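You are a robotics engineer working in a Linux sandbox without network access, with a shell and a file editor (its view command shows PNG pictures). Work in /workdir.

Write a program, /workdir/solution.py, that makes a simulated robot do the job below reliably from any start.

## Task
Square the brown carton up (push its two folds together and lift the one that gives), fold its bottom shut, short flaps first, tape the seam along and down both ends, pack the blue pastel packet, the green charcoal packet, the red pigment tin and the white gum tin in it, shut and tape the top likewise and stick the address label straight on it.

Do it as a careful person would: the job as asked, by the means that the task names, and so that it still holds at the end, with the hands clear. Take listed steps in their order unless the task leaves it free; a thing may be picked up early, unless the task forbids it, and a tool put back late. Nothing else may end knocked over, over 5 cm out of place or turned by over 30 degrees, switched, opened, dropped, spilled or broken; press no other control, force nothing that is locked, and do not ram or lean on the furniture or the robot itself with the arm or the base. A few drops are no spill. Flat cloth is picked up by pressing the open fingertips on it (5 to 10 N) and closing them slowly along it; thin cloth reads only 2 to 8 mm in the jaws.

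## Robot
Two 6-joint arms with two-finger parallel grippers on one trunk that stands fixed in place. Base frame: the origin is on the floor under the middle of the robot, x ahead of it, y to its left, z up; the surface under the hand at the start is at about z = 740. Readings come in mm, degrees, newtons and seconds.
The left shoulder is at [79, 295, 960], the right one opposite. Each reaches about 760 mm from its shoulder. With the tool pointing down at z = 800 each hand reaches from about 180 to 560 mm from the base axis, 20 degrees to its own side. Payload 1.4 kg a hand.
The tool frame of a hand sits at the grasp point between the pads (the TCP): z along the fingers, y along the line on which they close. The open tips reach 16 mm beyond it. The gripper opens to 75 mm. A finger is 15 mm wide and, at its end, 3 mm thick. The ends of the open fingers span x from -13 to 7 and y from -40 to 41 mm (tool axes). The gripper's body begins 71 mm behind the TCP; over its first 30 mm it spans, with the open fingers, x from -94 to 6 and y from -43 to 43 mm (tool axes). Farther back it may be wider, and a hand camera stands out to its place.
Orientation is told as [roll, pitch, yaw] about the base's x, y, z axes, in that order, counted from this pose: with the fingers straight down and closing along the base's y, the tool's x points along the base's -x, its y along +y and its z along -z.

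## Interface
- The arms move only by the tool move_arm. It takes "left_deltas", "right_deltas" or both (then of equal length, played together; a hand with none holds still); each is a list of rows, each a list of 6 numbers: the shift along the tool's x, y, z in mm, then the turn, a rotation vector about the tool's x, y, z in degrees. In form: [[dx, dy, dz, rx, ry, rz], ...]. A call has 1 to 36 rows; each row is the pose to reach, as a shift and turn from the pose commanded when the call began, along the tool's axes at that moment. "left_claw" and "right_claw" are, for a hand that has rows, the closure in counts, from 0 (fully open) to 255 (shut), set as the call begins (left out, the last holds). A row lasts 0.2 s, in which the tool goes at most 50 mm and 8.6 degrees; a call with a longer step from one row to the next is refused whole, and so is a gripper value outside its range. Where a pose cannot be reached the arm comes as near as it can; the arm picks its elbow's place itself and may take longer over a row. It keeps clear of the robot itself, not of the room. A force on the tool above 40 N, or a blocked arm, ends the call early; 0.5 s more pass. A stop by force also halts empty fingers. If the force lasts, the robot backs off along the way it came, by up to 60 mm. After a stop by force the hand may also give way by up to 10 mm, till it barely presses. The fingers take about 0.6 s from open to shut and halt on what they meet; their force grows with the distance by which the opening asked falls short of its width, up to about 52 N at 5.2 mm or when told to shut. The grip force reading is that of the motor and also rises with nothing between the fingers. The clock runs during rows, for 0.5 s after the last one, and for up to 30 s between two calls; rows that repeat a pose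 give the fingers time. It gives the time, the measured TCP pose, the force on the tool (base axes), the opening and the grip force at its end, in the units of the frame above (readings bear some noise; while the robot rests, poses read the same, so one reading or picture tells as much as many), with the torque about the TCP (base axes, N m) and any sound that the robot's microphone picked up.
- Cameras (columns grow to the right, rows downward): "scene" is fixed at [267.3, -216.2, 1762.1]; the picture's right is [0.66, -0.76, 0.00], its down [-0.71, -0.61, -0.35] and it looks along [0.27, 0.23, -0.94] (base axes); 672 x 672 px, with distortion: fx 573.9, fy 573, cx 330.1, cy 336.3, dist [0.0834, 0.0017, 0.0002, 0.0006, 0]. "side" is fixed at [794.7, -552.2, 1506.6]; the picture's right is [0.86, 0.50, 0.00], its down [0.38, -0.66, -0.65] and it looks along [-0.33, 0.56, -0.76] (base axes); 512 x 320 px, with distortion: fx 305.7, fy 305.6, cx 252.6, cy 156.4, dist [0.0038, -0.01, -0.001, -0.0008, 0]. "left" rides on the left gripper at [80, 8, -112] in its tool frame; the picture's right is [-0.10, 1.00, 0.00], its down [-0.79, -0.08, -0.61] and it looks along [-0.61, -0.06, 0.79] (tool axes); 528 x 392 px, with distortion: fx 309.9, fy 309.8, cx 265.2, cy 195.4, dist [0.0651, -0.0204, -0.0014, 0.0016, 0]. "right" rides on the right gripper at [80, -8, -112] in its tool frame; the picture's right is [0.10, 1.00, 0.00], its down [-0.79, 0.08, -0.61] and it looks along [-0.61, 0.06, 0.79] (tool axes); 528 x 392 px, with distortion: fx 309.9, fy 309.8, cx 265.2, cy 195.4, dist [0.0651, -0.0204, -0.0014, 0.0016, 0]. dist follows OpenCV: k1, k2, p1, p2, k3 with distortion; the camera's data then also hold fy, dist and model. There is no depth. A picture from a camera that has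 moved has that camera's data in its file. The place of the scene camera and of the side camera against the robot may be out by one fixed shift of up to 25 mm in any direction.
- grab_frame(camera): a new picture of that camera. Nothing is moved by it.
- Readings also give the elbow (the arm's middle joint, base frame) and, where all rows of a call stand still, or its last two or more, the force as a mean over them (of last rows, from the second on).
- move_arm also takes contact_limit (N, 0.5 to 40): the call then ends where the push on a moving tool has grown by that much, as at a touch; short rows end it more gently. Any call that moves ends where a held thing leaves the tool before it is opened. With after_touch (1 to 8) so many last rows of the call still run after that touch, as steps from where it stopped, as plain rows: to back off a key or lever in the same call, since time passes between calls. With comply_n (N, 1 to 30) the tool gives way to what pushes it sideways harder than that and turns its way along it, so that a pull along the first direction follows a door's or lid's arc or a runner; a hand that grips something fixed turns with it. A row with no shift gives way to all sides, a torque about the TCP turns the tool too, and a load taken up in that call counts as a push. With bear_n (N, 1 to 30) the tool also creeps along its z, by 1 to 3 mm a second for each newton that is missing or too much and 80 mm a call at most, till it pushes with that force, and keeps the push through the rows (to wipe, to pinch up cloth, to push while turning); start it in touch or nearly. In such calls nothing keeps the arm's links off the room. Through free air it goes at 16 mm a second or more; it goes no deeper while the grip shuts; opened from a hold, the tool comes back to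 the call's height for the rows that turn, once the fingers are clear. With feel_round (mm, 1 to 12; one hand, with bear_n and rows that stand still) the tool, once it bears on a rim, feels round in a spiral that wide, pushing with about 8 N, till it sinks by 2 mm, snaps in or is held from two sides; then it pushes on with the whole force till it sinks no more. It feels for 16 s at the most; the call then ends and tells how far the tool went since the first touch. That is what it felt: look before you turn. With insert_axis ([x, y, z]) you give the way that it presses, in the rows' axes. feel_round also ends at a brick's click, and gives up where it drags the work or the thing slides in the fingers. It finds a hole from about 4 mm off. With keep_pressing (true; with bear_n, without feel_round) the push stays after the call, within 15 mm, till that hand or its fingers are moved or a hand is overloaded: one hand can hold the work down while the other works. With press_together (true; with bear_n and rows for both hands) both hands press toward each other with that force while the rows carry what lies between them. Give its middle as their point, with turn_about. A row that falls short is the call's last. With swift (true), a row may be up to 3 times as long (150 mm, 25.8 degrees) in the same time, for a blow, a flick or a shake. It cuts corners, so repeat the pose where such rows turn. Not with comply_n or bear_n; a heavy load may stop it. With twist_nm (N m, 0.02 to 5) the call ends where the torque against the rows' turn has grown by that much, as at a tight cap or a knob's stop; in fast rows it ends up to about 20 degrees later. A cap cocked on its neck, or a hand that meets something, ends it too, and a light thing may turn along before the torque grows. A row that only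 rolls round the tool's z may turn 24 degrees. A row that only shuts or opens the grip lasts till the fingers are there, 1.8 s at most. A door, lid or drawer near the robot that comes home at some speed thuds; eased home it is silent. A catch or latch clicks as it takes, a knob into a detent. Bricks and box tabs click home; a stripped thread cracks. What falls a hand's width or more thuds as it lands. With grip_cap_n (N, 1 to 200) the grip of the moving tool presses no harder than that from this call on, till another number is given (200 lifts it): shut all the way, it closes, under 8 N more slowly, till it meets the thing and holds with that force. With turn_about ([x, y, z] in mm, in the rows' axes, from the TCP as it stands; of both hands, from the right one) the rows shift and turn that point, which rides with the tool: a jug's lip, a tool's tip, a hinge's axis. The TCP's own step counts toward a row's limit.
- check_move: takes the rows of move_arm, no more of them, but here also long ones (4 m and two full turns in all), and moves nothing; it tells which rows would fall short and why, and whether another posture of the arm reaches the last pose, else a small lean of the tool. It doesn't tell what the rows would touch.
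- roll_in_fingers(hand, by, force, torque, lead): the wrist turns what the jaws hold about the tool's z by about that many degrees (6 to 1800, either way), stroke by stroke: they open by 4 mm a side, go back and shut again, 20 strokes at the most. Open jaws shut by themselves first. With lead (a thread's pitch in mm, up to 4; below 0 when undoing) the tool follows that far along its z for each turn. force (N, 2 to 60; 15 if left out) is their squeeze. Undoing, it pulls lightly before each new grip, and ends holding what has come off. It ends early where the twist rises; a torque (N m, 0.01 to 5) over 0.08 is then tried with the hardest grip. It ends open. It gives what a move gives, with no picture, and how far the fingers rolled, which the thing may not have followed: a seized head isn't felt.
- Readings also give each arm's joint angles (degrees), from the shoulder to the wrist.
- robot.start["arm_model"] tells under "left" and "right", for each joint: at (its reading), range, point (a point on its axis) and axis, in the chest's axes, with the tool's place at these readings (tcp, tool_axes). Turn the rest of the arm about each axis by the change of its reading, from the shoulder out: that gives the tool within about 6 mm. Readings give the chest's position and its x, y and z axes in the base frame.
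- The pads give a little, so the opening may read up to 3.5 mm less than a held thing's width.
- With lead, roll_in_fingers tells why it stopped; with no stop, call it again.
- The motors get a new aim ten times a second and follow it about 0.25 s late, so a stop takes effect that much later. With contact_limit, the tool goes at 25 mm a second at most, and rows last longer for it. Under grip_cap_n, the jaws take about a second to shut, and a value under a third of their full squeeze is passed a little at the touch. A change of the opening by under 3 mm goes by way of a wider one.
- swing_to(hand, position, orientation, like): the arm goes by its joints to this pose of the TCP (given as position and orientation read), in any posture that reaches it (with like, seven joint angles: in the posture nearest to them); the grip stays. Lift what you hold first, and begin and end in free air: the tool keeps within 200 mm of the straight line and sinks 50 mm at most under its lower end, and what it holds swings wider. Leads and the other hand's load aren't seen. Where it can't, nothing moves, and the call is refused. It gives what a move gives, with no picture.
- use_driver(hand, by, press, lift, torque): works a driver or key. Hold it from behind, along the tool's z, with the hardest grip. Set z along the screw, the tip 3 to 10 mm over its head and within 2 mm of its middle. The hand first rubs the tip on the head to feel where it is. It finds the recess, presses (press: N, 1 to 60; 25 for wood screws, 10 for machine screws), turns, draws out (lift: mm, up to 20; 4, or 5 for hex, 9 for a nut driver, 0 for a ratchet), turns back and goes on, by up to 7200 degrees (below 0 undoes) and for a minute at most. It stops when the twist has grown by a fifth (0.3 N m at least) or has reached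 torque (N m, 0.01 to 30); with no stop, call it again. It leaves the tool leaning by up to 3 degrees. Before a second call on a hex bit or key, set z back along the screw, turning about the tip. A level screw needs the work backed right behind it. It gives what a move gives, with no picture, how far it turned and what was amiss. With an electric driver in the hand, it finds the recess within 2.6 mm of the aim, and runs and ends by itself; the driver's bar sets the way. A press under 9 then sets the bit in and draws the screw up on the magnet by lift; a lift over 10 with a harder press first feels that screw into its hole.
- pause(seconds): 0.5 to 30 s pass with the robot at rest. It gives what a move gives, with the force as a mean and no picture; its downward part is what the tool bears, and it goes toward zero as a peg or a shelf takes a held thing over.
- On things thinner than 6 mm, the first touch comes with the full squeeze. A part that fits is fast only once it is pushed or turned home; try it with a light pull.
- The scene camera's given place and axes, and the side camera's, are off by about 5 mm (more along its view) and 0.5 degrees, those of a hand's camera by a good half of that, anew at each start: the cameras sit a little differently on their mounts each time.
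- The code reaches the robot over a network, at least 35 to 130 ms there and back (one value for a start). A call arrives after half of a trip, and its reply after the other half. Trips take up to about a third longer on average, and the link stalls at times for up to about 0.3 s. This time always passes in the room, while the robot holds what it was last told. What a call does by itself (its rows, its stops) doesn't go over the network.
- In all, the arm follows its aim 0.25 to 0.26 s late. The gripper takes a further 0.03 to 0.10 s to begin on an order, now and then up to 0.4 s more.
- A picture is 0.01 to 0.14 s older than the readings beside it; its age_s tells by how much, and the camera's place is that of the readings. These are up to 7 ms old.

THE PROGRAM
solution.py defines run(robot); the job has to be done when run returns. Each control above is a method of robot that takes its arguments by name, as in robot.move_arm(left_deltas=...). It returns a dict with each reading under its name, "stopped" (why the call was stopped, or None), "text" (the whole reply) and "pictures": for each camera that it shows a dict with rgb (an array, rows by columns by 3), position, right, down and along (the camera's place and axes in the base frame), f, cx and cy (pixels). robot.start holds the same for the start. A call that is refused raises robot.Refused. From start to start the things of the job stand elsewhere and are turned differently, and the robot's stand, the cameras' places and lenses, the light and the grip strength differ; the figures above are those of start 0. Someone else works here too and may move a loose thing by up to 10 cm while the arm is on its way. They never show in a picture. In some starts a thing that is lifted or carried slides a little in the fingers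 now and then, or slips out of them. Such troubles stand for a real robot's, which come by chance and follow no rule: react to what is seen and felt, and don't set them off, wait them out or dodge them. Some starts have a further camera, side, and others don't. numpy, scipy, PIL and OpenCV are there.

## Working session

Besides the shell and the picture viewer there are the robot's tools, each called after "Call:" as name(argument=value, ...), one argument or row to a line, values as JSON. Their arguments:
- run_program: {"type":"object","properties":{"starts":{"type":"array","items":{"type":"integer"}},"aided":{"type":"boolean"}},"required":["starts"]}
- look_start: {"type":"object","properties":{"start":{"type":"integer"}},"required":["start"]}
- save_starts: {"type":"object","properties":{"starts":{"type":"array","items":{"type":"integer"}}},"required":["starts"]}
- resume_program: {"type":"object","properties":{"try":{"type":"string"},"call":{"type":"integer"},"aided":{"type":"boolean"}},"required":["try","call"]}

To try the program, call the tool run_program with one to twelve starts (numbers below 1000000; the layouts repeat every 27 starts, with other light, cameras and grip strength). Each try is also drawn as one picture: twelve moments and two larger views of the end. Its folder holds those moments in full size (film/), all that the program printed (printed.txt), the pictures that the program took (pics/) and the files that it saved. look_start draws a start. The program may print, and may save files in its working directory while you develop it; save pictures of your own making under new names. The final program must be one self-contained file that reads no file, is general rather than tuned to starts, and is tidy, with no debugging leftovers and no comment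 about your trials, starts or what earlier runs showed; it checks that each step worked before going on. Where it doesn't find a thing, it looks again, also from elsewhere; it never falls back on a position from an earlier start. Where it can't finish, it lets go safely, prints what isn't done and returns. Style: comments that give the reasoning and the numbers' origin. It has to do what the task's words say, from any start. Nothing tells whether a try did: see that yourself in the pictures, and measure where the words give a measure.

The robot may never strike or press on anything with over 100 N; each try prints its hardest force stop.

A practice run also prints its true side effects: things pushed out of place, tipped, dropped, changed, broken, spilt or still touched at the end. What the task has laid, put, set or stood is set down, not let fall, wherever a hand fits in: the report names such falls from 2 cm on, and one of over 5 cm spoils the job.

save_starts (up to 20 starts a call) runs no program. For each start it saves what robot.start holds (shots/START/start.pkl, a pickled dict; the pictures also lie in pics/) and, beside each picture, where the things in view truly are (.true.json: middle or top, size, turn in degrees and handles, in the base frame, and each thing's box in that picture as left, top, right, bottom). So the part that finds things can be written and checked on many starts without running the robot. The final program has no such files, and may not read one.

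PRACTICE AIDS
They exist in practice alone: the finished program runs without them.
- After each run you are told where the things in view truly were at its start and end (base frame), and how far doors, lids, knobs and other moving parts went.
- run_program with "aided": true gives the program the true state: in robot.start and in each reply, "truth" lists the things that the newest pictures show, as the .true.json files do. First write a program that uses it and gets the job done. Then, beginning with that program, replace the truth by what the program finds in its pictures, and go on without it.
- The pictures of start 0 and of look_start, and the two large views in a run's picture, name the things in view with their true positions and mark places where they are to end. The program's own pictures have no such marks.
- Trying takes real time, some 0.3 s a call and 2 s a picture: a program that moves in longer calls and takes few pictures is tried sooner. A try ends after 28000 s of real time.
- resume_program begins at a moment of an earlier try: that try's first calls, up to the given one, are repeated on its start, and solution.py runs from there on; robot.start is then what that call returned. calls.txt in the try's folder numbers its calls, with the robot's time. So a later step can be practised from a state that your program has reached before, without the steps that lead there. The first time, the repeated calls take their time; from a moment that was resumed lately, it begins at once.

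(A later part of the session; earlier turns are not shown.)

```bash
cd /workdir && ls && wc -l dev/*.py
```

```text
dev
mk.py
mont.py
pics
pt.sh
runs
shots
showlog.py
solution.py
start0
tab.py
v
   31 dev/cal1.py
    8 dev/cal2.py
   12 dev/cal3.py
   18 dev/camlib.py
   24 dev/e1.py
   11 dev/e10.py
   24 dev/e11.py
   25 dev/e12.py
   14 dev/e13.py
   30 dev/e14.py
   23 dev/e15.py
    7 dev/e16.py
    4 dev/e17.py
   21 dev/e18.py
    5 dev/e19.py
   25 dev/e2.py
    7 dev/e20.py
   19 dev/e3.py
   22 dev/e4.py
   20 dev/e5.py
    6 dev/e6.py
    6 dev/e7.py
   15 dev/e8.py
   15 dev/e9.py
   19 dev/fit1.py
   48 dev/hand.py
  197 dev/lib0.py
    4 dev/pre.py
   23 dev/s1.py
   22 dev/s2.py
   18 dev/s3.py
   11 dev/s4.py
   16 dev/s5.py
   40 dev/s6.py
   20 dev/s7.py
   11 dev/s8.py
  129 dev/steps.py
   29 dev/tr.py
  979 total
```

```bash
cd /workdir && cat dev/lib0.py dev/hand.py
```

```text
import numpy as np, cv2, pickle
from scipy.spatial.transform import Rotation as Rot
np.set_printoptions(precision=1, suppress=True, linewidth=160)
R_DOWN=np.diag([-1.,1,-1])
TABLE=740.
def unit(v):
    v=np.asarray(v,float); return v/np.linalg.norm(v)
def rot(axis,deg):
    a=unit(axis); t=np.radians(deg)
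    K=np.array([[0,-a[2],a[1]],[a[2],0,-a[0]],[-a[1],a[0],0]])
    return np.eye(3)+np.sin(t)*K+(1-np.cos(t))*K@K
def rz(d): return rot([0,0,1],d)
def ry(d): return rot([0,1,0],d)
def rx(d): return rot([1,0,0],d)
def ori(o): return Rot.from_euler('xyz',o,degrees=True).as_matrix()@R_DOWN
def rpy(R): return Rot.from_matrix(R@R_DOWN).as_euler('xyz',degrees=True)
def rvec(R): return Rot.from_matrix(R).as_rotvec(degrees=True)
def rmat(v): return Rot.from_rotvec(v,degrees=True).as_matrix()
J6=[0,1,3,4,5,6]
LIM=np.array([[-148,173],[-88,118],[2,175],[-88,88],[2,178],[-118,118.]])
def _rx(t): c,s=np.cos(t),np.sin(t); return np.array([[1,0,0],[0,c,-s],[0,s,c]])
def _ry(t): c,s=np.cos(t),np.sin(t); return np.array([[c,0,s],[0,1,0],[-s,0,c]])
def _rz(t): c,s=np.cos(t),np.sin(t); return np.array([[c,-s,0],[s,c,0],[0,0,1]])
class Kin:
    lim=LIM
    def __init__(s,h,*a):
        s.s=1 if h=='right' else -1; s.base=np.array([60,-300.*s.s,960])
    def chain(s,q):
        a=np.radians(q); R1=_rz(s.s*a[0]); er=R1[:,0]; et=R1[:,1]; ez=R1[:,2]
        d=lambda t: np.sin(t)*er+np.cos(t)*ez
        sh=s.base+20*er; el=sh+264*d(a[1]); w4=el+252.25*d(a[1]+a[2]-np.radians(13.76))
        be=a[1]+a[2]+a[3]; w5=w4+74*d(be); R4=R1@_ry(be); R=R4@_rx(s.s*(a[4]-np.pi/2))@_rz(s.s*a[5])
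        return w5+R@[44,0,166.3],R,np.array([s.base,sh,el,w4,w5,w5]),np.array([s.s*ez,et,et,et,s.s*R4[:,0],s.s*R[:,2]])
    def fk(s,q): return s.chain(q)[:2]
    def jac(s,q):
        p,R,P,A=s.chain(q)
        return np.vstack([np.cross(A,p-P).T,A.T])
    def solve(s,p,R):
        """joints and margin in degrees (below 0: out of reach)"""
        w=p-R@[44,0,166.3]-s.base; psi=np.arctan2(w[1],w[0]); Q=_rz(-psi)@R
        a=np.arcsin(np.clip(-Q[1,2],-1,1)); be=np.arctan2(Q[0,2],Q[2,2])
        if be<-np.pi/3: be+=2*np.pi
        c=np.arctan2(Q[1,0],Q[1,1])
        r=np.hypot(w[0],w[1])-20-74*np.sin(be); z=w[2]-74*np.cos(be); D=np.hypot(r,z)
        ce=(D*D-264**2-252.25**2)/(2*264*252.25); e=np.arccos(np.clip(ce,-1,1))
        j2=np.arctan2(r,z)-np.arctan2(252.25*np.sin(e),264+252.25*np.cos(e))
        q=np.degrees([s.s*psi,j2,e,0,s.s*a,s.s*c]); q[2]+=13.76; q[4]+=90; q[3]=np.degrees(be)-q[1]-q[2]
        return q,min((q-LIM[:,0]).min(),(LIM[:,1]-q).min(),(512-D)/2)
    def ik(s,p,R,q=None):
        q,m=s.solve(p,R); return np.clip(q,LIM[:,0],LIM[:,1]),max(0,-m)*10
KP=np.array([80,80,80,10,10,10.])
DB=np.array([.3,1.2,.7,.9,.85,.85])
TIP=np.array([-3,0,16.])
HANDS=('left','right')
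class Bot:
    def __init__(s,robot):
        s.robot=robot; s.r=robot.start; st=robot.start
        if RESUME:
            import base64
            s.__dict__.update(pickle.loads(base64.b64decode(RESUME))); s.r={**s.r0,**st}; s.log=[]
            s.kin={h:Kin(h) for h in HANDS}; s.rec(); return
        s.model=st['arm_model']; s.chest=np.array(st['chest position']); s.mem={}
        s.kin={h:Kin(h) for h in HANDS}
        s.cmd={h:s.q(h) for h in HANDS}; s.des=dict(s.cmd)
        s.W={h:np.zeros(3) for h in HANDS}; s.dir={h:np.zeros(6) for h in HANDS}
        s.off={h:np.zeros(6) for h in HANDS}; s.pt={h:TIP.copy() for h in HANDS}
        s.log=[]
    def q(s,h): return np.array(s.r[h+'_joint angles'])[J6]
    def pose(s,h):
        R=ori(s.r[h+'_orientation']); return np.array(s.r[h+'_position'])+R@s.pt[h],R
    def aim(s,h):
        p,R=s.kin[h].fk(s.des[h]); return p+R@s.pt[h],R
    def F(s,h): return np.array(s.r[h+'_ft_force'])
    def rec(s,tag=''):
        s.log.append(dict(tag=tag,r={k:v for k,v in s.r.items() if k not in('pictures','text')},state=pickle.dumps({k:getattr(s,k) for k in('model','chest','mem','cmd','des','W','dir','off','pt')})))
    def ik(s,h,p,R,q=None):
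        q,e=s.kin[h].ik(np.array(p,float)-R@s.pt[h],R,s.des[h] if q is None else q)
        if e>2: print('UNREACHABLE',h,np.array(p),rpy(R),q,round(e))
        return q
    def give(s,h,q,F):
        p,R,P,A=s.kin[h].chain(q)
        w,c=s.mem.get('load'+h,(0,np.zeros(3)))
        return np.degrees((np.cross(A,p+R@s.pt[h]-P)@F+w*np.cross(A,p+R@c-P)[:,2])/1000/KP)
    def Fext(s,h):
        p,R,P,A=s.kin[h].chain(s.q(h)); J=np.cross(A,p+R@s.pt[h]-P)/1000
        w=1/(KP*np.radians(DB))
        return np.linalg.lstsq(J*w[:,None],KP*np.radians(s.cmd[h]-s.q(h)-s.off[h]-s.give(h,s.q(h),np.zeros(3)))*w,rcond=None)[0]
    def play(s,paths,claw={},fric=1.,**kw):
        """paths: hand -> list of (q_des, force)"""
        n=max(len(v) for v in paths.values()); C={}
        for h,v in paths.items():
            v=list(v)+[v[-1]]*(n-len(v)); out=[s.cmd[h]]; prev=s.des[h]; d=s.dir[h].copy()
            for q,F in v:
                dq=q-prev; d=np.where(np.abs(dq)>0.01,np.sign(dq),d); prev=q
                out.append(np.clip(q+s.off[h]+fric*d*DB+s.give(h,q,F),s.kin[h].lim[:,0]+.3,s.kin[h].lim[:,1]-.3))
            C[h]=out; s.des[h]=prev; s.W[h]=v[-1][1]; s.dir[h]=d
        return s.send(C,claw,**kw)
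    def send(s,C,claw={},**kw):
        rows={h:[] for h in C}; n=len(next(iter(C.values())))
        for i in range(1,n):
            m=1
            for h,v in C.items():
                a,b=s.kin[h].fk(v[i-1]),s.kin[h].fk(v[i])
                m=max(m,int(np.ceil(np.linalg.norm(a[0]-b[0])/46)),int(np.ceil(np.linalg.norm(rvec(a[1].T@b[1]))/8.1)))
            for h,v in C.items(): rows[h]+=[v[i-1]+(v[i]-v[i-1])*k/m for k in range(1,m+1)]
        n=len(next(iter(rows.values())))
        for k in range(0,n,36):
            a=dict(kw)
            for h,v in rows.items():
                p0,R0=s.kin[h].fk(s.cmd[h])
                a[h+'_deltas']=[[float(x) for x in np.r_[R0.T@(p-p0),rvec(R0.T@R)]] for p,R in map(s.kin[h].fk,v[k:k+36])]
                if h in claw: a[h+'_claw']=int(claw[h])
                s.cmd[h]=v[k:k+36][-1]
            s.r=s.robot.move_arm(**a); s.rec('rows')
            if s.r['stopped']:
                print('STOPPED',s.r['stopped'])
                for h in rows: s.cmd[h]=s.q(h); s.des[h]=s.q(h); s.W[h]=np.zeros(3)
                break
        return s.r
    def path(s,h,way,step=30,turn=7,n=None):
        """way: list of (p,R[,F]); straight lines from the present aim"""
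        a=s.aim(h)+(s.W[h],); q=s.des[h]; out=[]
        for w in way:
            b=(np.array(w[0],float) if w[0] is not None else a[0],w[1] if len(w)>1 and w[1] is not None else a[1],np.array(w[2],float) if len(w)>2 else np.zeros(3))
            v=rvec(a[1].T@b[1]); m=n or int(max(1,np.ceil(np.linalg.norm(b[0]-a[0])/step),np.ceil(np.linalg.norm(v)/turn),np.ceil(np.linalg.norm(b[2]-a[2])/5)))
            for k in range(1,m+1):
                q=s.ik(h,a[0]+(b[0]-a[0])*k/m,a[1]@rmat(v*k/m),q); out.append((q,a[2]+(b[2]-a[2])*k/m))
            a=b
        return out
    def jpath(s,h,p,R,seed=None):
        qb=s.ik(h,p,R,seed); qa=s.des[h]; n=int(np.abs(qb-qa).max()/5)+1
        return [(qa+(qb-qa)*k/n,np.zeros(3)) for k in range(1,n+1)]
    def go(s,h,p,R=None,F=(0,0,0),claw=None,step=30,hold=0,**kw):
        L=s.path(h,[(p,R,F)],step)
        return s.play({h:L+[L[-1]]*hold},{} if claw is None else {h:claw},**kw)
    def go2(s,wl,wr,claw={},step=30,n=None,**kw):
        return s.play({'left':s.path('left',wl,step,n=n),'right':s.path('right',wr,step,n=n)},claw,**kw)
    def goj(s,h,p,R,claw=None,seed=None): return s.play({h:s.jpath(h,p,R,seed)},{} if claw is None else {h:claw})
    def settle(s,hs=HANDS,n=3,tol=.25):
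        hs=[hs] if isinstance(hs,str) else hs
        for _ in range(n):
            C={}
            for h in hs:
                e=s.des[h]-s.q(h); big=np.abs(e)>tol*np.array([1,1,1,1.5,1.5,2])
                if not big.any(): continue
                d=np.where(big,np.sign(e),s.dir[h])
                s.off[h]=s.off[h]+np.where(big&(d==s.dir[h]),e,0)+np.where(big&(d!=s.dir[h]),.5*e,0); s.dir[h]=d
                c=s.des[h]+s.off[h]+d*DB+s.give(h,s.des[h],s.W[h]); C[h]=[s.cmd[h],c,c]
            if not C: break
            s.send(C)
    def grip(s,h,claw,n=3,**kw): return s.send({h:[s.cmd[h]]*(n+1)},{h:claw},**kw)
    def show(s,h,tag=''):
        p,R=s.pose(h)
        print(tag,h,'t',s.r['time_s'],'p',p,'rpy',rpy(R),'aim-p',s.aim(h)[0]-p,'F',s.F(h),'op',s.r[h+'_opening'],'q',s.q(h))
    def pic(s,c):
        r=s.robot.grab_frame(camera=c); s.truth=r.get('truth'); return r['pictures'][c]
    def save(s): pickle.dump(s.log,open('log.pkl','wb'))
def things(r): return {t['name'].replace('brown carton ',''):t for t in r['truth']}
def state(r):
    T=things(r); s=''
    for k,t in T.items():
        if 'now' in t: s+=' %s=%g'%(''.join(w[0] for w in k.split()),t['now'])
    for k in('brown carton','red tape gun'):
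        if k in T: s+=' | %s %s yaw %s tilt %s'%(k,T[k]['centre'],T[k]['yaw'],T[k]['tilt'])
    return s
Z=np.array([0,0,1.])

def run(robot):
    b=Bot(robot)
    try: main(b)
    finally: b.save()
X=np.array([1.,0,0]); Y=np.array([0,1.,0])
def tool(z,x):
    z=unit(z); y=unit(np.cross(z,x)); return np.array([np.cross(y,z),y,z]).T
def cs(a): return np.cos(np.radians(a)),np.sin(np.radians(a))
def carton_truth(r):
    T=things(r); A=[];B=[];DA=[];DB_=[]
    for s_,(a,w,h,ax) in dict(front=(0,-86.75,50.5,[1,0,0]),back=(0,86.75,50.5,[-1,0,0]),left=(-121.75,0,47,[0,0,-1]),right=(121.75,0,47,[0,0,1])).items():
        for e,sg in(('bottom',-1),('top',1)):
            t=T.get('%s %s flap'%(s_,e))
            if t:
                A.append([a,sg*h,w]);B.append(t['pivot'])
                if w: DA.append(np.array(ax)*sg*100); DB_.append(np.array(t['axis'])*100)
    A=np.array(A,float);B=np.array(B,float)
    a=np.vstack([A-A.mean(0)]+DA); b_=np.vstack([B-B.mean(0)]+DB_)
    R=Rot.align_vectors(b_,a)[0].as_matrix()
    return B.mean(0)-R@A.mean(0),R
def cstate(r):
    T=things(r)
    try: c,R=carton_truth(r); s='c %s u %s v %s'%(c.round(),(100*R[:,0]).round(),(100*R[:,1]).round())
    except Exception as e: s='?'
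    return s+''.join(' %s=%.0f'%(''.join(w[0] for w in k.split()),t['now']) for k,t in sorted(T.items()) if 'now' in t and k not in('back wall',) and (abs(t['now'])>1.5))
def pr(b,tag,hs=HANDS):
    s='%s t%.0f'%(tag,b.r['time_s'])
    for h in hs:
        p,R=b.pose(h); s+=' %s%s e%s F%s'%(h[0],p.round(),(p-b.aim(h)[0]).round(),b.Fext(h).round())
    print(s.replace('. ',' ').replace('.]',']').replace('  ',' '),cstate(b.r).replace('. ',' ').replace('.]',']').replace('  ',' '))
from scipy.spatial import cKDTree
def box_pts(x0,x1,y0,y1,z0,z1,d=9):
    g=np.stack(np.meshgrid(*[np.linspace(a,b,int((b-a)/d)+2) for a,b in((x0,x1),(y0,y1),(z0,z1))],indexing='ij'),-1)
    m=np.ones(g.shape[:3],bool); m[1:-1,1:-1,1:-1]=False
    return g[m]
def hand_pts(opening=0):
    P=[]
    for t in np.arange(0,79,4.):
        xm=np.interp(t,[0,45,58,64],[-6,-51,-76,-94]); th=np.interp(t,[0,26,66],[2,6.5,24])
        for x in np.linspace(xm,7,int((7-xm)/8)+2):
            for y in(0,th):
                P+=[[x,opening/2+y,16-t],[x,-opening/2-y,16-t]]
    cyl=[[-44+30*np.cos(a),30*np.sin(a),z] for a in np.arange(0,6.28,.4) for z in np.arange(-170,-100,10)]
    return np.vstack([P,box_pts(-94,6,-43,43,-101,-62),box_pts(-92,-70,-15,15,-112,-101),cyl,box_pts(-14,80,-6,6,-128,-116),box_pts(70,100,-20,20,-138,-106)])
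HP={o:hand_pts(o) for o in(0,75)}
def arm_balls(kin,q):
    p,R,P,A=kin.chain(q); C=[];r=[]
    for a,b_,rr in((P[1],P[2],40),(P[2],P[3],42),(P[3],P[4],42)):
        n=int(np.linalg.norm(b_-a)/30)+2; C+=list(np.linspace(a,b_,n)); r+=[rr]*n
    return np.array(C),np.array(r,float)
def clearance(kin,q,op=(0,0),extra=None):
    W={};B={}
    for h,o in zip(HANDS,op):
        p,R=kin[h].fk(q[h]); pts=HP[o] if h=='left' or extra is None else np.vstack([HP[o],extra]); W[h]=p+pts@R.T; B[h]=arm_balls(kin[h],q[h])
    T={h:cKDTree(W[h]) for h in HANDS}
    d=T['left'].query(W['right'])[0].min()
    for h,g in(HANDS,HANDS[::-1]): d=min(d,(T[g].query(B[h][0])[0]-B[h][1]).min())
    return min(d,(np.linalg.norm(B['left'][0][:,None]-B['right'][0],axis=-1)-B['left'][1][:,None]-B['right'][1]).min())
def gun_pts():
    ring=lambda x,y,r,z0,z1:[[x+r*np.cos(a),y+r*np.sin(a),z] for a in np.arange(0,6.28,9/r) for z in np.linspace(z0,z1,6)]
    return np.vstack([ring(0,0,12,-28,26),ring(-107,60.5,54,-28,26),box_pts(-296,-168,21.5,45.5,-15,15),box_pts(-170,-10,0,30,-29,-26),box_pts(-14,-10,20,27,-28,26)])
def margins(h,P,R):
    """vectorised Kin.solve: TCP P (n,3), axes R (n,3,3)"""
    s=1 if h=='right' else -1
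    w=P-R@np.array([44,0,166.3])-[60,-300.*s,960]; psi=np.arctan2(w[:,1],w[:,0]); c,si=np.cos(psi)[:,None],np.sin(psi)[:,None]
    Q0=c*R[:,0]+si*R[:,1]; Q1=c*R[:,1]-si*R[:,0]
    be=np.arctan2(Q0[:,2],R[:,2,2]); be=np.where(be<-np.pi/3,be+2*np.pi,be)
    r=np.hypot(w[:,0],w[:,1])-20-74*np.sin(be); z=w[:,2]-74*np.cos(be); D=np.hypot(r,z)
    e=np.arccos(np.clip((D*D-264**2-252.25**2)/(2*264*252.25),-1,1))
    j2=np.arctan2(r,z)-np.arctan2(252.25*np.sin(e),264+252.25*np.cos(e))
    q=np.degrees(np.stack([s*psi,j2,e,be-j2-e,s*np.arcsin(np.clip(-Q1[:,2],-1,1)),s*np.arctan2(Q1[:,0],Q1[:,1])],1))+[0,0,13.76,-13.76,90,0]
    return q,np.minimum(np.minimum(q-LIM[:,0],LIM[:,1]-q).min(1),(512-D)/2)
RS=Rot.random(30000,random_state=1).as_matrix(); RS=RS[RS[:,2,2]<.1]
HULL={o:HP[o][__import__('scipy.spatial').spatial.ConvexHull(HP[o]).vertices] for o in HP}
def off_plane(R,n,op=0):
    """least angle (deg) by which the hand stays off a plane with outward normal n that the tip touches"""
    V=HULL[op]-TIP; V=V[V[:,2]<-20]; V=V/np.linalg.norm(V,axis=1)[:,None]
    return np.degrees(np.arcsin(((n@R)@V.T).min(1)))
```

```bash
cd /workdir && cat dev/steps.py dev/tr.py mk.py pt.sh dev/pre.py
```

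```text
def square(b,C,yaw,slide=110):
    u=rz(yaw)@X; v=np.cross(Z,u); R0=tool(-Z,-v)
    RL=rot(v,-35)@R0; RR=rot(v,-25)@R0
    pl=C-135*u-0*v; prr=C+305*u-0*v
    b.play({'left':b.jpath('left',pl+70*Z,RL),'right':b.jpath('right',prr+70*Z,RR)},{'left':255,'right':255})
    b.go2([(pl+22*Z,RL)],[(prr+22*Z,RR)],step=15); b.go2([(pl+3*Z,RL,-2*Z)],[(prr+2*Z,RR,-2*Z)],n=6); pr(b,'go')
    b.go2([(pl+12*u,RL,-3*Z+5*u),(pl+12*u,RL,-3*Z+25*u)],[(prr-15*u+1*Z,RR,-5*u),(prr-15*u+3*Z,RR,-25*u)],n=4); pr(b,'push')
    def at(a,f,sh=0,up=0):
        c,s=cs(a); sh=sh*u
        lean=np.interp(a,[20,85,110,135],[-25,-10,-30,-35])
        r=(prr-20*u+sh+170*((c-1)*u+s*Z)-np.interp(a,[0,10,95,135],[0,10,8,14])*Z,rot(v,lean)@R0,-f*u+np.interp(a,[70,100],[0,-2])*Z)
        back=np.clip((a-108)/12,0,1)
        l=(pl+12*u+sh+up*Z+back*(-70*u+60*Z)+np.clip((a-120)/15,0,1)*(-70*u+70*Z),rot(v,np.interp(a,[85,100],[-35,-48]))@R0,((0 if up else np.interp(a,[20,35],[-3,-1]))*Z+f*u)*(1-back))
        return [l],[r]
    for grp in (((10,22),(20,15),(30,8)),((45,4),(60,2),(75,1),(85,1)),((85,1,0,12),(85,1,slide/2,12),(85,1,slide,12)),((95,1,slide,12),(108,1,slide,12)),((114,0,slide,12),(120,0,slide,12)),((128,0,slide,12),(140,0,slide,12))):
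        W=[at(*x) for x in grp]
        b.go2(sum((w[0] for w in W),[]),sum((w[1] for w in W),[]),n=3); pr(b,'lift %d'%grp[-1][0])
        if b.r['stopped']: return False
    b.r=b.robot.pause(seconds=4)
    b.play({'right':b.path('right',[(at(a,0,slide)[1][0][0]+d*(u+.5*Z),at(a,0,slide)[1][0][1]) for a,d in ((120,0),(105,5),(90,15))]+[(at(80,0,slide)[1][0][0]+40*u+40*Z,R0)])}); pr(b,'back')
    return True
def flip(b,c,u,c2,u2,F=7,sense=1):
    """squeeze the long walls, lift and spin the carton half a turn"""
    def place(t,z):
        ut=unit(u+(u2-u)*t); return np.r_[(c+(c2-c)*t)[:2],z],np.cross(Z,ut),rz(np.degrees(np.arctan2(np.cross(u,ut)[2],u@ut)))
    key=[(0,841,0),(0,920,10),(.5,930,90),(1,920,170),(1,827,180)]; R0={}
    for h in HANDS:
        n=-SG[h]*np.cross(Z,u); tilt=np.degrees(np.arccos(-RS[:,:,2]@n)); R=RS[tilt<28]; m=[]
        for t,z,a in key:
            p,f,Q=place(t,z); Rt=Q@R@rz(SG[h]*sense*a); P=p-SG[h]*88.5*f-Rt@TIP
            m+=[margins(h,P,Rt)[1],((Rt[:,2]@HULL[0].T).min(1)+P[:,2]-TABLE-15)/2]
        m=np.min(m,0); i=np.argmax(np.minimum(m,10)-.2*tilt[tilt<28]); R0[h]=R[i]; print(h,'margin',m[i],'tilt',tilt[tilt<28][i])
    def at(h,t,z,a,gap=0,F=0):
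        p,f,Q=place(t,z); n=-SG[h]*f
        return p+(88.5+gap)*n,Q@R0[h]@rz(SG[h]*sense*a),-F*n+(.6*Z if F else 0)
    def go(ws,tag,**k):
        b.go2(*[[at(h,*w) for w in ws] for h in HANDS],**k); pr(b,tag)
    b.play({h:b.jpath(h,*at(h,0,960,0,60)[:2]) for h in HANDS},{h:255 for h in HANDS})
    go([(0,841,0,25)],'beside')
    go([(0,841,0,0),(0,841,0,0,F)],'squeezed',n=4)
    go([(0,920,10,0,F)],'up',n=5); b.pic('side')
    for t,z,a in((.25,930,50),(.5,930,90),(.75,930,130),(1,920,170)): go([(t,z,a,0,F)],'spin %d'%a,n=6)
    b.pic('side')
    go([(1,827,180,0,F)],'down',n=8)
    go([(1,827,180,0,0),(1,827,180,30,0)],'let go',n=3)
    go([(1,960,180,50,0)],'clear')
def stand(b,c,u,S,u2,p0=30,p1=78):
    h='right'; v=np.cross(Z,u); b.pt[h]=np.zeros(3)
    sx=max((1,-1),key=lambda sx:b.kin[h].solve(c-122*v+87*Z,tool(rot(-u,p0)@v,sx*u))[1]+b.kin[h].solve(np.r_[S,1000.]+87*np.cross(Z,u2),tool(rot(-u2,p1)@np.cross(Z,u2),sx*u2))[1])
    R=tool(rot(-u,p0)@v,sx*u); P=c-122*v+87*Z
    b.goj(h,P-60*v+40*Z,R,claw=60); b.go(h,P-45*v+15*Z); b.settle(h,n=1); pr(b,'before flap',[h]); b.pic(h)
    b.go(h,P+8*Z,step=12); pr(b,'at flap',[h])
    b.go(h,P+40*Z+10*v,claw=255,step=7); pr(b,'pinched %s'%b.r[h+'_opening'],[h]); b.pic(h)
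    piv0=c+133*v-85*Z; piv1=np.r_[S,TABLE]-85*np.cross(Z,u2)
    def at(th):
        t=np.clip((th-10)/70,0,1); ut=unit(u+(u2-u)*t); vt=np.cross(Z,ut); Q=rot(-ut,th); pitch=min(p1,th+p0-10*t)
        z=rot(-ut,pitch)@vt
        return piv0+(piv1-piv0)*t+Q@(-183.5*vt+172*Z)-72*z,tool(z,sx*ut)
    for grp in((10,20),(30,40),(50,60),(70,80),(90,)):
        b.play({h:b.path(h,[at(t) for t in grp],step=15)}); pr(b,'stand %d'%grp[-1],[h])
    b.grip(h,100); pr(b,'open',[h])
    p,R=b.aim(h); b.go(h,p-45*R[:,2],step=15); pr(b,'off',[h]); b.pt[h]=TIP.copy()
SG={'left':-1,'right':1}
def vee(h,u,lean,fwd,twist=0):
    f=np.cross(Z,u); z=unit(-Z-SG[h]*np.tan(np.radians(lean))*u+np.tan(np.radians(fwd))*f)
    return tool(z,rz(-SG[h]*twist)@(SG[h]*u))
def fold_short(b,c,u,amax=175,hold=6):
    f=np.cross(Z,u)
    def at(h,a,out=0,F=0):
        n=-SG[h]*u; co,si=cs(a); fw=np.interp(a,[0,120],[25,10]) if h=='right' else 5; rho=np.interp(a,[60,130],[62,56]); nn=-co*n+si*Z
        return (c+47*Z-121.75*n+rho*(si*n+co*Z)+(5+out)*nn+(.8*fw-15*(h=='right'))*f,vee(h,u,np.interp(a,[0,120,165],[35,28,12]),fw,np.interp(a,[60,140],[30,10])*(h=='right')),-F*nn)
    b.play({h:b.jpath(h,at(h,0,70)[0]+50*Z,at(h,0)[1]) for h in HANDS},{h:255 for h in HANDS})
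    b.go2([at('left',0,30)],[at('right',0,30)]); pr(b,'beside')
    for grp in((0,15,30),(45,60,75,90),(105,120),(135,150),(165,amax)):
        b.go2(*[[at(h,a,0,min(3,a/15)) for a in grp] for h in HANDS],n=3); pr(b,'short %d'%grp[-1])
    b.r=b.robot.pause(seconds=hold); pr(b,'held'); b.pic('side')
    b.go2(*[[at(h,a,o) for a,o in((160,0),(140,0),(120,0),(100,5),(80,10),(60,25))] for h in HANDS],n=2); pr(b,'released')
    b.go2(*[[(at(h,0,10)[0]+70*Z,vee(h,u,35,30 if h=='right' else 10,30*(h=='right')))] for h in HANDS]); pr(b,'up')
def fold_long(b,c,u,hold=5):
    f=np.cross(Z,u)
    RH={'right':vee('right',u,32,20,20),'left':vee('left',u,50,-2,80)}; S={'left':0,'right':0}
    def dr(h,a): return cs(a)[1]*SG[h]*f+cs(a)[0]*Z
    hinge={h:c+50.5*Z-86.75*SG[h]*f for h in HANDS}
    def at(h,a,out=0,k=0,up=0):
        s=max(a,S[h]); N=k*(130*min(1,a/10)+6*a)/63
        p=hinge[h]+87*dr(h,a)-24*dr(h,s)+(8 if h=='left' else 5)*dr(h,a-90)-out*SG[h]*f+up*Z+SG[h]*np.interp(a,[45,80],[10,22])*u
        return p,RH[h],N*dr(h,s+90)
    def ang(h):
        p=b.pose(h)[0]-hinge[h]; r=np.hypot(p@f,p[2])
        return np.degrees(np.arctan2(SG[h]*p@f,p[2])+6/r),r
    b.go2(*[[(at(h,0,15,0,40)[0]+SG[h]*100*u,at(h,0)[1]),at(h,0,20,0,40)] for h in HANDS])
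    b.go2(*[[at(h,0,20)] for h in HANDS]); pr(b,'beside')
    b.go2(*[[at(h,a,0,1) for a in(0,10,20,30)] for h in HANDS],n=3); pr(b,'long 30')
    k={h:1 for h in HANDS}; a=30
    for i in range(10):
        m={h:ang(h) for h in HANDS}; print(np.array(m['left']),np.array(m['right']),k)
        if min(m[h][0] for h in HANDS)>84: break
        for h in HANDS: k[h]=round(float(np.clip(k[h]+(a-m[h][0])/60,.6,1.7)),2)
        a=min(90,min(m[h][0] for h in HANDS)+15)
        b.go2(*[[at(h,a,0,k[h])] for h in HANDS],n=4); pr(b,'long %d'%a)
        if b.r['stopped']: return
    b.pic('side')
    b.r=b.robot.pause(seconds=hold); pr(b,'held')
    b.go2(*[[at(h,80,0,.4),at(h,60,0,0,5),(at(h,50,10,0,15)[0]+SG[h]*20*u,)] for h in HANDS],n=3); pr(b,'released')
    b.pic('side')
RN=np.array([[0,0,-1],[0,-1,0],[-1,0,0.]])
TILT=8; PG=np.array([-192,33.5,-3.]); RG=ori([0,-TILT,0])@rz(180); COM=np.array([-130,48,0.])
def take_gun(b,G,yaw):
    h='right'; b.pt[h]=np.zeros(3); com=G+rz(yaw)@COM
    for y2 in np.arange(yaw,yaw+60):
        P=com+rz(y2)@(PG-COM); R=rz(y2)@RG
        if min(b.kin[h].solve(p,R)[1] for p in(P,P+100*Z))>3: break
    P0=G+rz(yaw)@PG; P0=P0+.3*(P-P0); print('gun turned by',y2-yaw)
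    b.goj(h,P0+110*Z,R,claw=0); b.go(h,P0+45*Z); b.pic(h)
    b.go(h,P0,step=12); b.go(h,P,claw=255,step=4,hold=3); pr(b,'gun gripped %s'%b.r[h+'_opening'],[h])
    b.mem['load'+h]=(3.9,RG.T@(COM-PG))
    b.go(h,P+120*Z); b.pic(h); print(things(dict(truth=b.truth)).get('red tape gun'))
    b.pt[h]=RG.T@-PG
def put_gun(b,P,R):
    h='right'; b.pt[h]=np.zeros(3)
    b.goj(h,P+130*Z,R); b.go(h,P+25*Z); b.go(h,P,F=3.9*-Z,step=6); pr(b,'gun down',[h])
    b.mem['load'+h]=(0,np.zeros(3)); b.W[h]=np.zeros(3); b.grip(h,60); b.go(h,P+90*Z); b.pt[h]=TIP.copy(); b.pic(h); print(things(dict(truth=b.truth)).get('red tape gun'))
def gun(u,phi):
    """tool axes with the gun nose down, leaning phi toward the left"""
    return np.array([np.cross(Z,u),-u,Z]).T@rx(-phi)@RN@RG
def hold_seam(b,c,u,F=12):
    h='left'; R=vee(h,u,36,5); p=c-80*u+54*Z
    b.play({h:b.path(h,[(p+90*Z-20*u,R)])},{h:0}); b.pic(h)
    b.play({h:b.path(h,[(p+40*Z,R),(p+20*Z,R,-5*Z),(p,R,-F*Z)],n=3)}); pr(b,'seam held',[h])
def frame(b):
    b.pic('side'); b.r['truth']=b.truth
    c,R=carton_truth(b.r); u=R[:,0].copy(); u[2]=0
    return c,unit(u)
def gun_truth(b):
    g=things(b.r)['red tape gun']; cc=np.array(g['centre']); d=unit(np.array(g['handles'][0])-cc)
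    Rr=b.pose('right')[1]@RG.T
    n=Rr[:,2].copy(); n[2]=0; n=unit(n)*np.sin(np.radians(g['tilt']))+Z*np.cos(np.radians(g['tilt']))
    R=Rot.align_vectors([d,n],[unit([-93.4,-17,0]),Z],weights=[10,1])[0].as_matrix()
    return cc+R@[141.5,-50.5,0],R,rvec(Rr.T@R)
CAM={'left':(np.array([80,8,-112.]),np.array([[-.10,1,0],[-.79,-.08,-.61],[-.61,-.06,.79]]).T),'right':(np.array([80,-8,-112.]),np.array([[.10,1,0],[-.79,.08,-.61],[-.61,.06,.79]]).T)}
def view(b,h,eye,at,up=10):
    """put the camera at eye, looking at the point at; the roll is free"""
    t,C=CAM[h]; U,_,V=np.linalg.svd(C); C=U@V@rx(up); best=None
    for a in range(0,360,10):
        R=tool(np.array(at)-eye,rz(a)@X+.01*Z)@C.T; p=eye-R@t; q,m=b.kin[h].solve(p,R); s=min(m,15)-.02*np.abs(q-b.des[h]).sum()
        if best is None or s>best[0]: best=(s,m,p,R)
    if best[1]<0: print('view margin',best[1])
    b.goj(h,best[2]+best[3]@b.pt[h],best[3]); return b.pic(h)
def gungo(b,du,dz,phi,F,tag,n=4,pic=None,df=0,cu=None):
    h='right'
    if cu is None: c,R=carton_truth(b.r); u=unit(R[:,0]*[1,1,0])
    else: c,u=cu
    f=np.cross(Z,u); B=np.array([u,f,Z])
    e=gun_truth(b)[0]-b.pose(h)[0] if 'red tape gun' in things(b.r) else 0
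    b.play({h:b.path(h,[(c+du*u+dz*Z+df*f-e,gun(u,phi),np.array(F)@B)],n=n)}); heard=b.r.get('heard')
    if pic: b.pic(pic)
    p,R,w=gun_truth(b); c,_=carton_truth(b.r)
    print(tag,'t',b.r['time_s'],'roller',B@(p-c),'true-read',B@(p-b.pose(h)[0]),'F',B@b.Fext(h),cstate(b.r)[:50],heard)
import sys,pickle,base64
res=None
if len(sys.argv)>2:
    run,call=sys.argv[2],int(sys.argv[3])
    t=[float(l.split()[1]) for l in open(f'runs/{run}/calls.txt') if l.split()[0]==str(call)][0]
    L=[l for l in pickle.load(open(f'runs/{run}/log.pkl','rb')) if l['r']['time_s']<=t+.06][-1]
    st=pickle.loads(L['state']); st['r0']=L['r']; res=base64.b64encode(pickle.dumps(st))
    print('resume at',t,L['r']['time_s'])
open('solution.py','w').write('RESUME=%r\n'%res+open('dev/lib0.py').read()+open('dev/hand.py').read()+open('dev/steps.py').read()+open('dev/tr.py').read()+open(sys.argv[1]).read())
#!/bin/bash
# compact printed output of the newest (or given) run
d=$(ls -d runs/${1}* | tail -1); echo $d
sed 's/\. / /g; s/\.\]/]/g; s/  */ /g; s/\[ /[/g; s/-0\([] ]\)/0\1/g' $d/printed.txt | cut -c1-${2:-200}
import sys,pickle,json,itertools; sys.path.insert(0,'/workdir/dev')
RESUME=None
for f_ in('lib0','hand','steps'): exec(open('/workdir/dev/%s.py'%f_).read())
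K={h:Kin(h) for h in HANDS}
```

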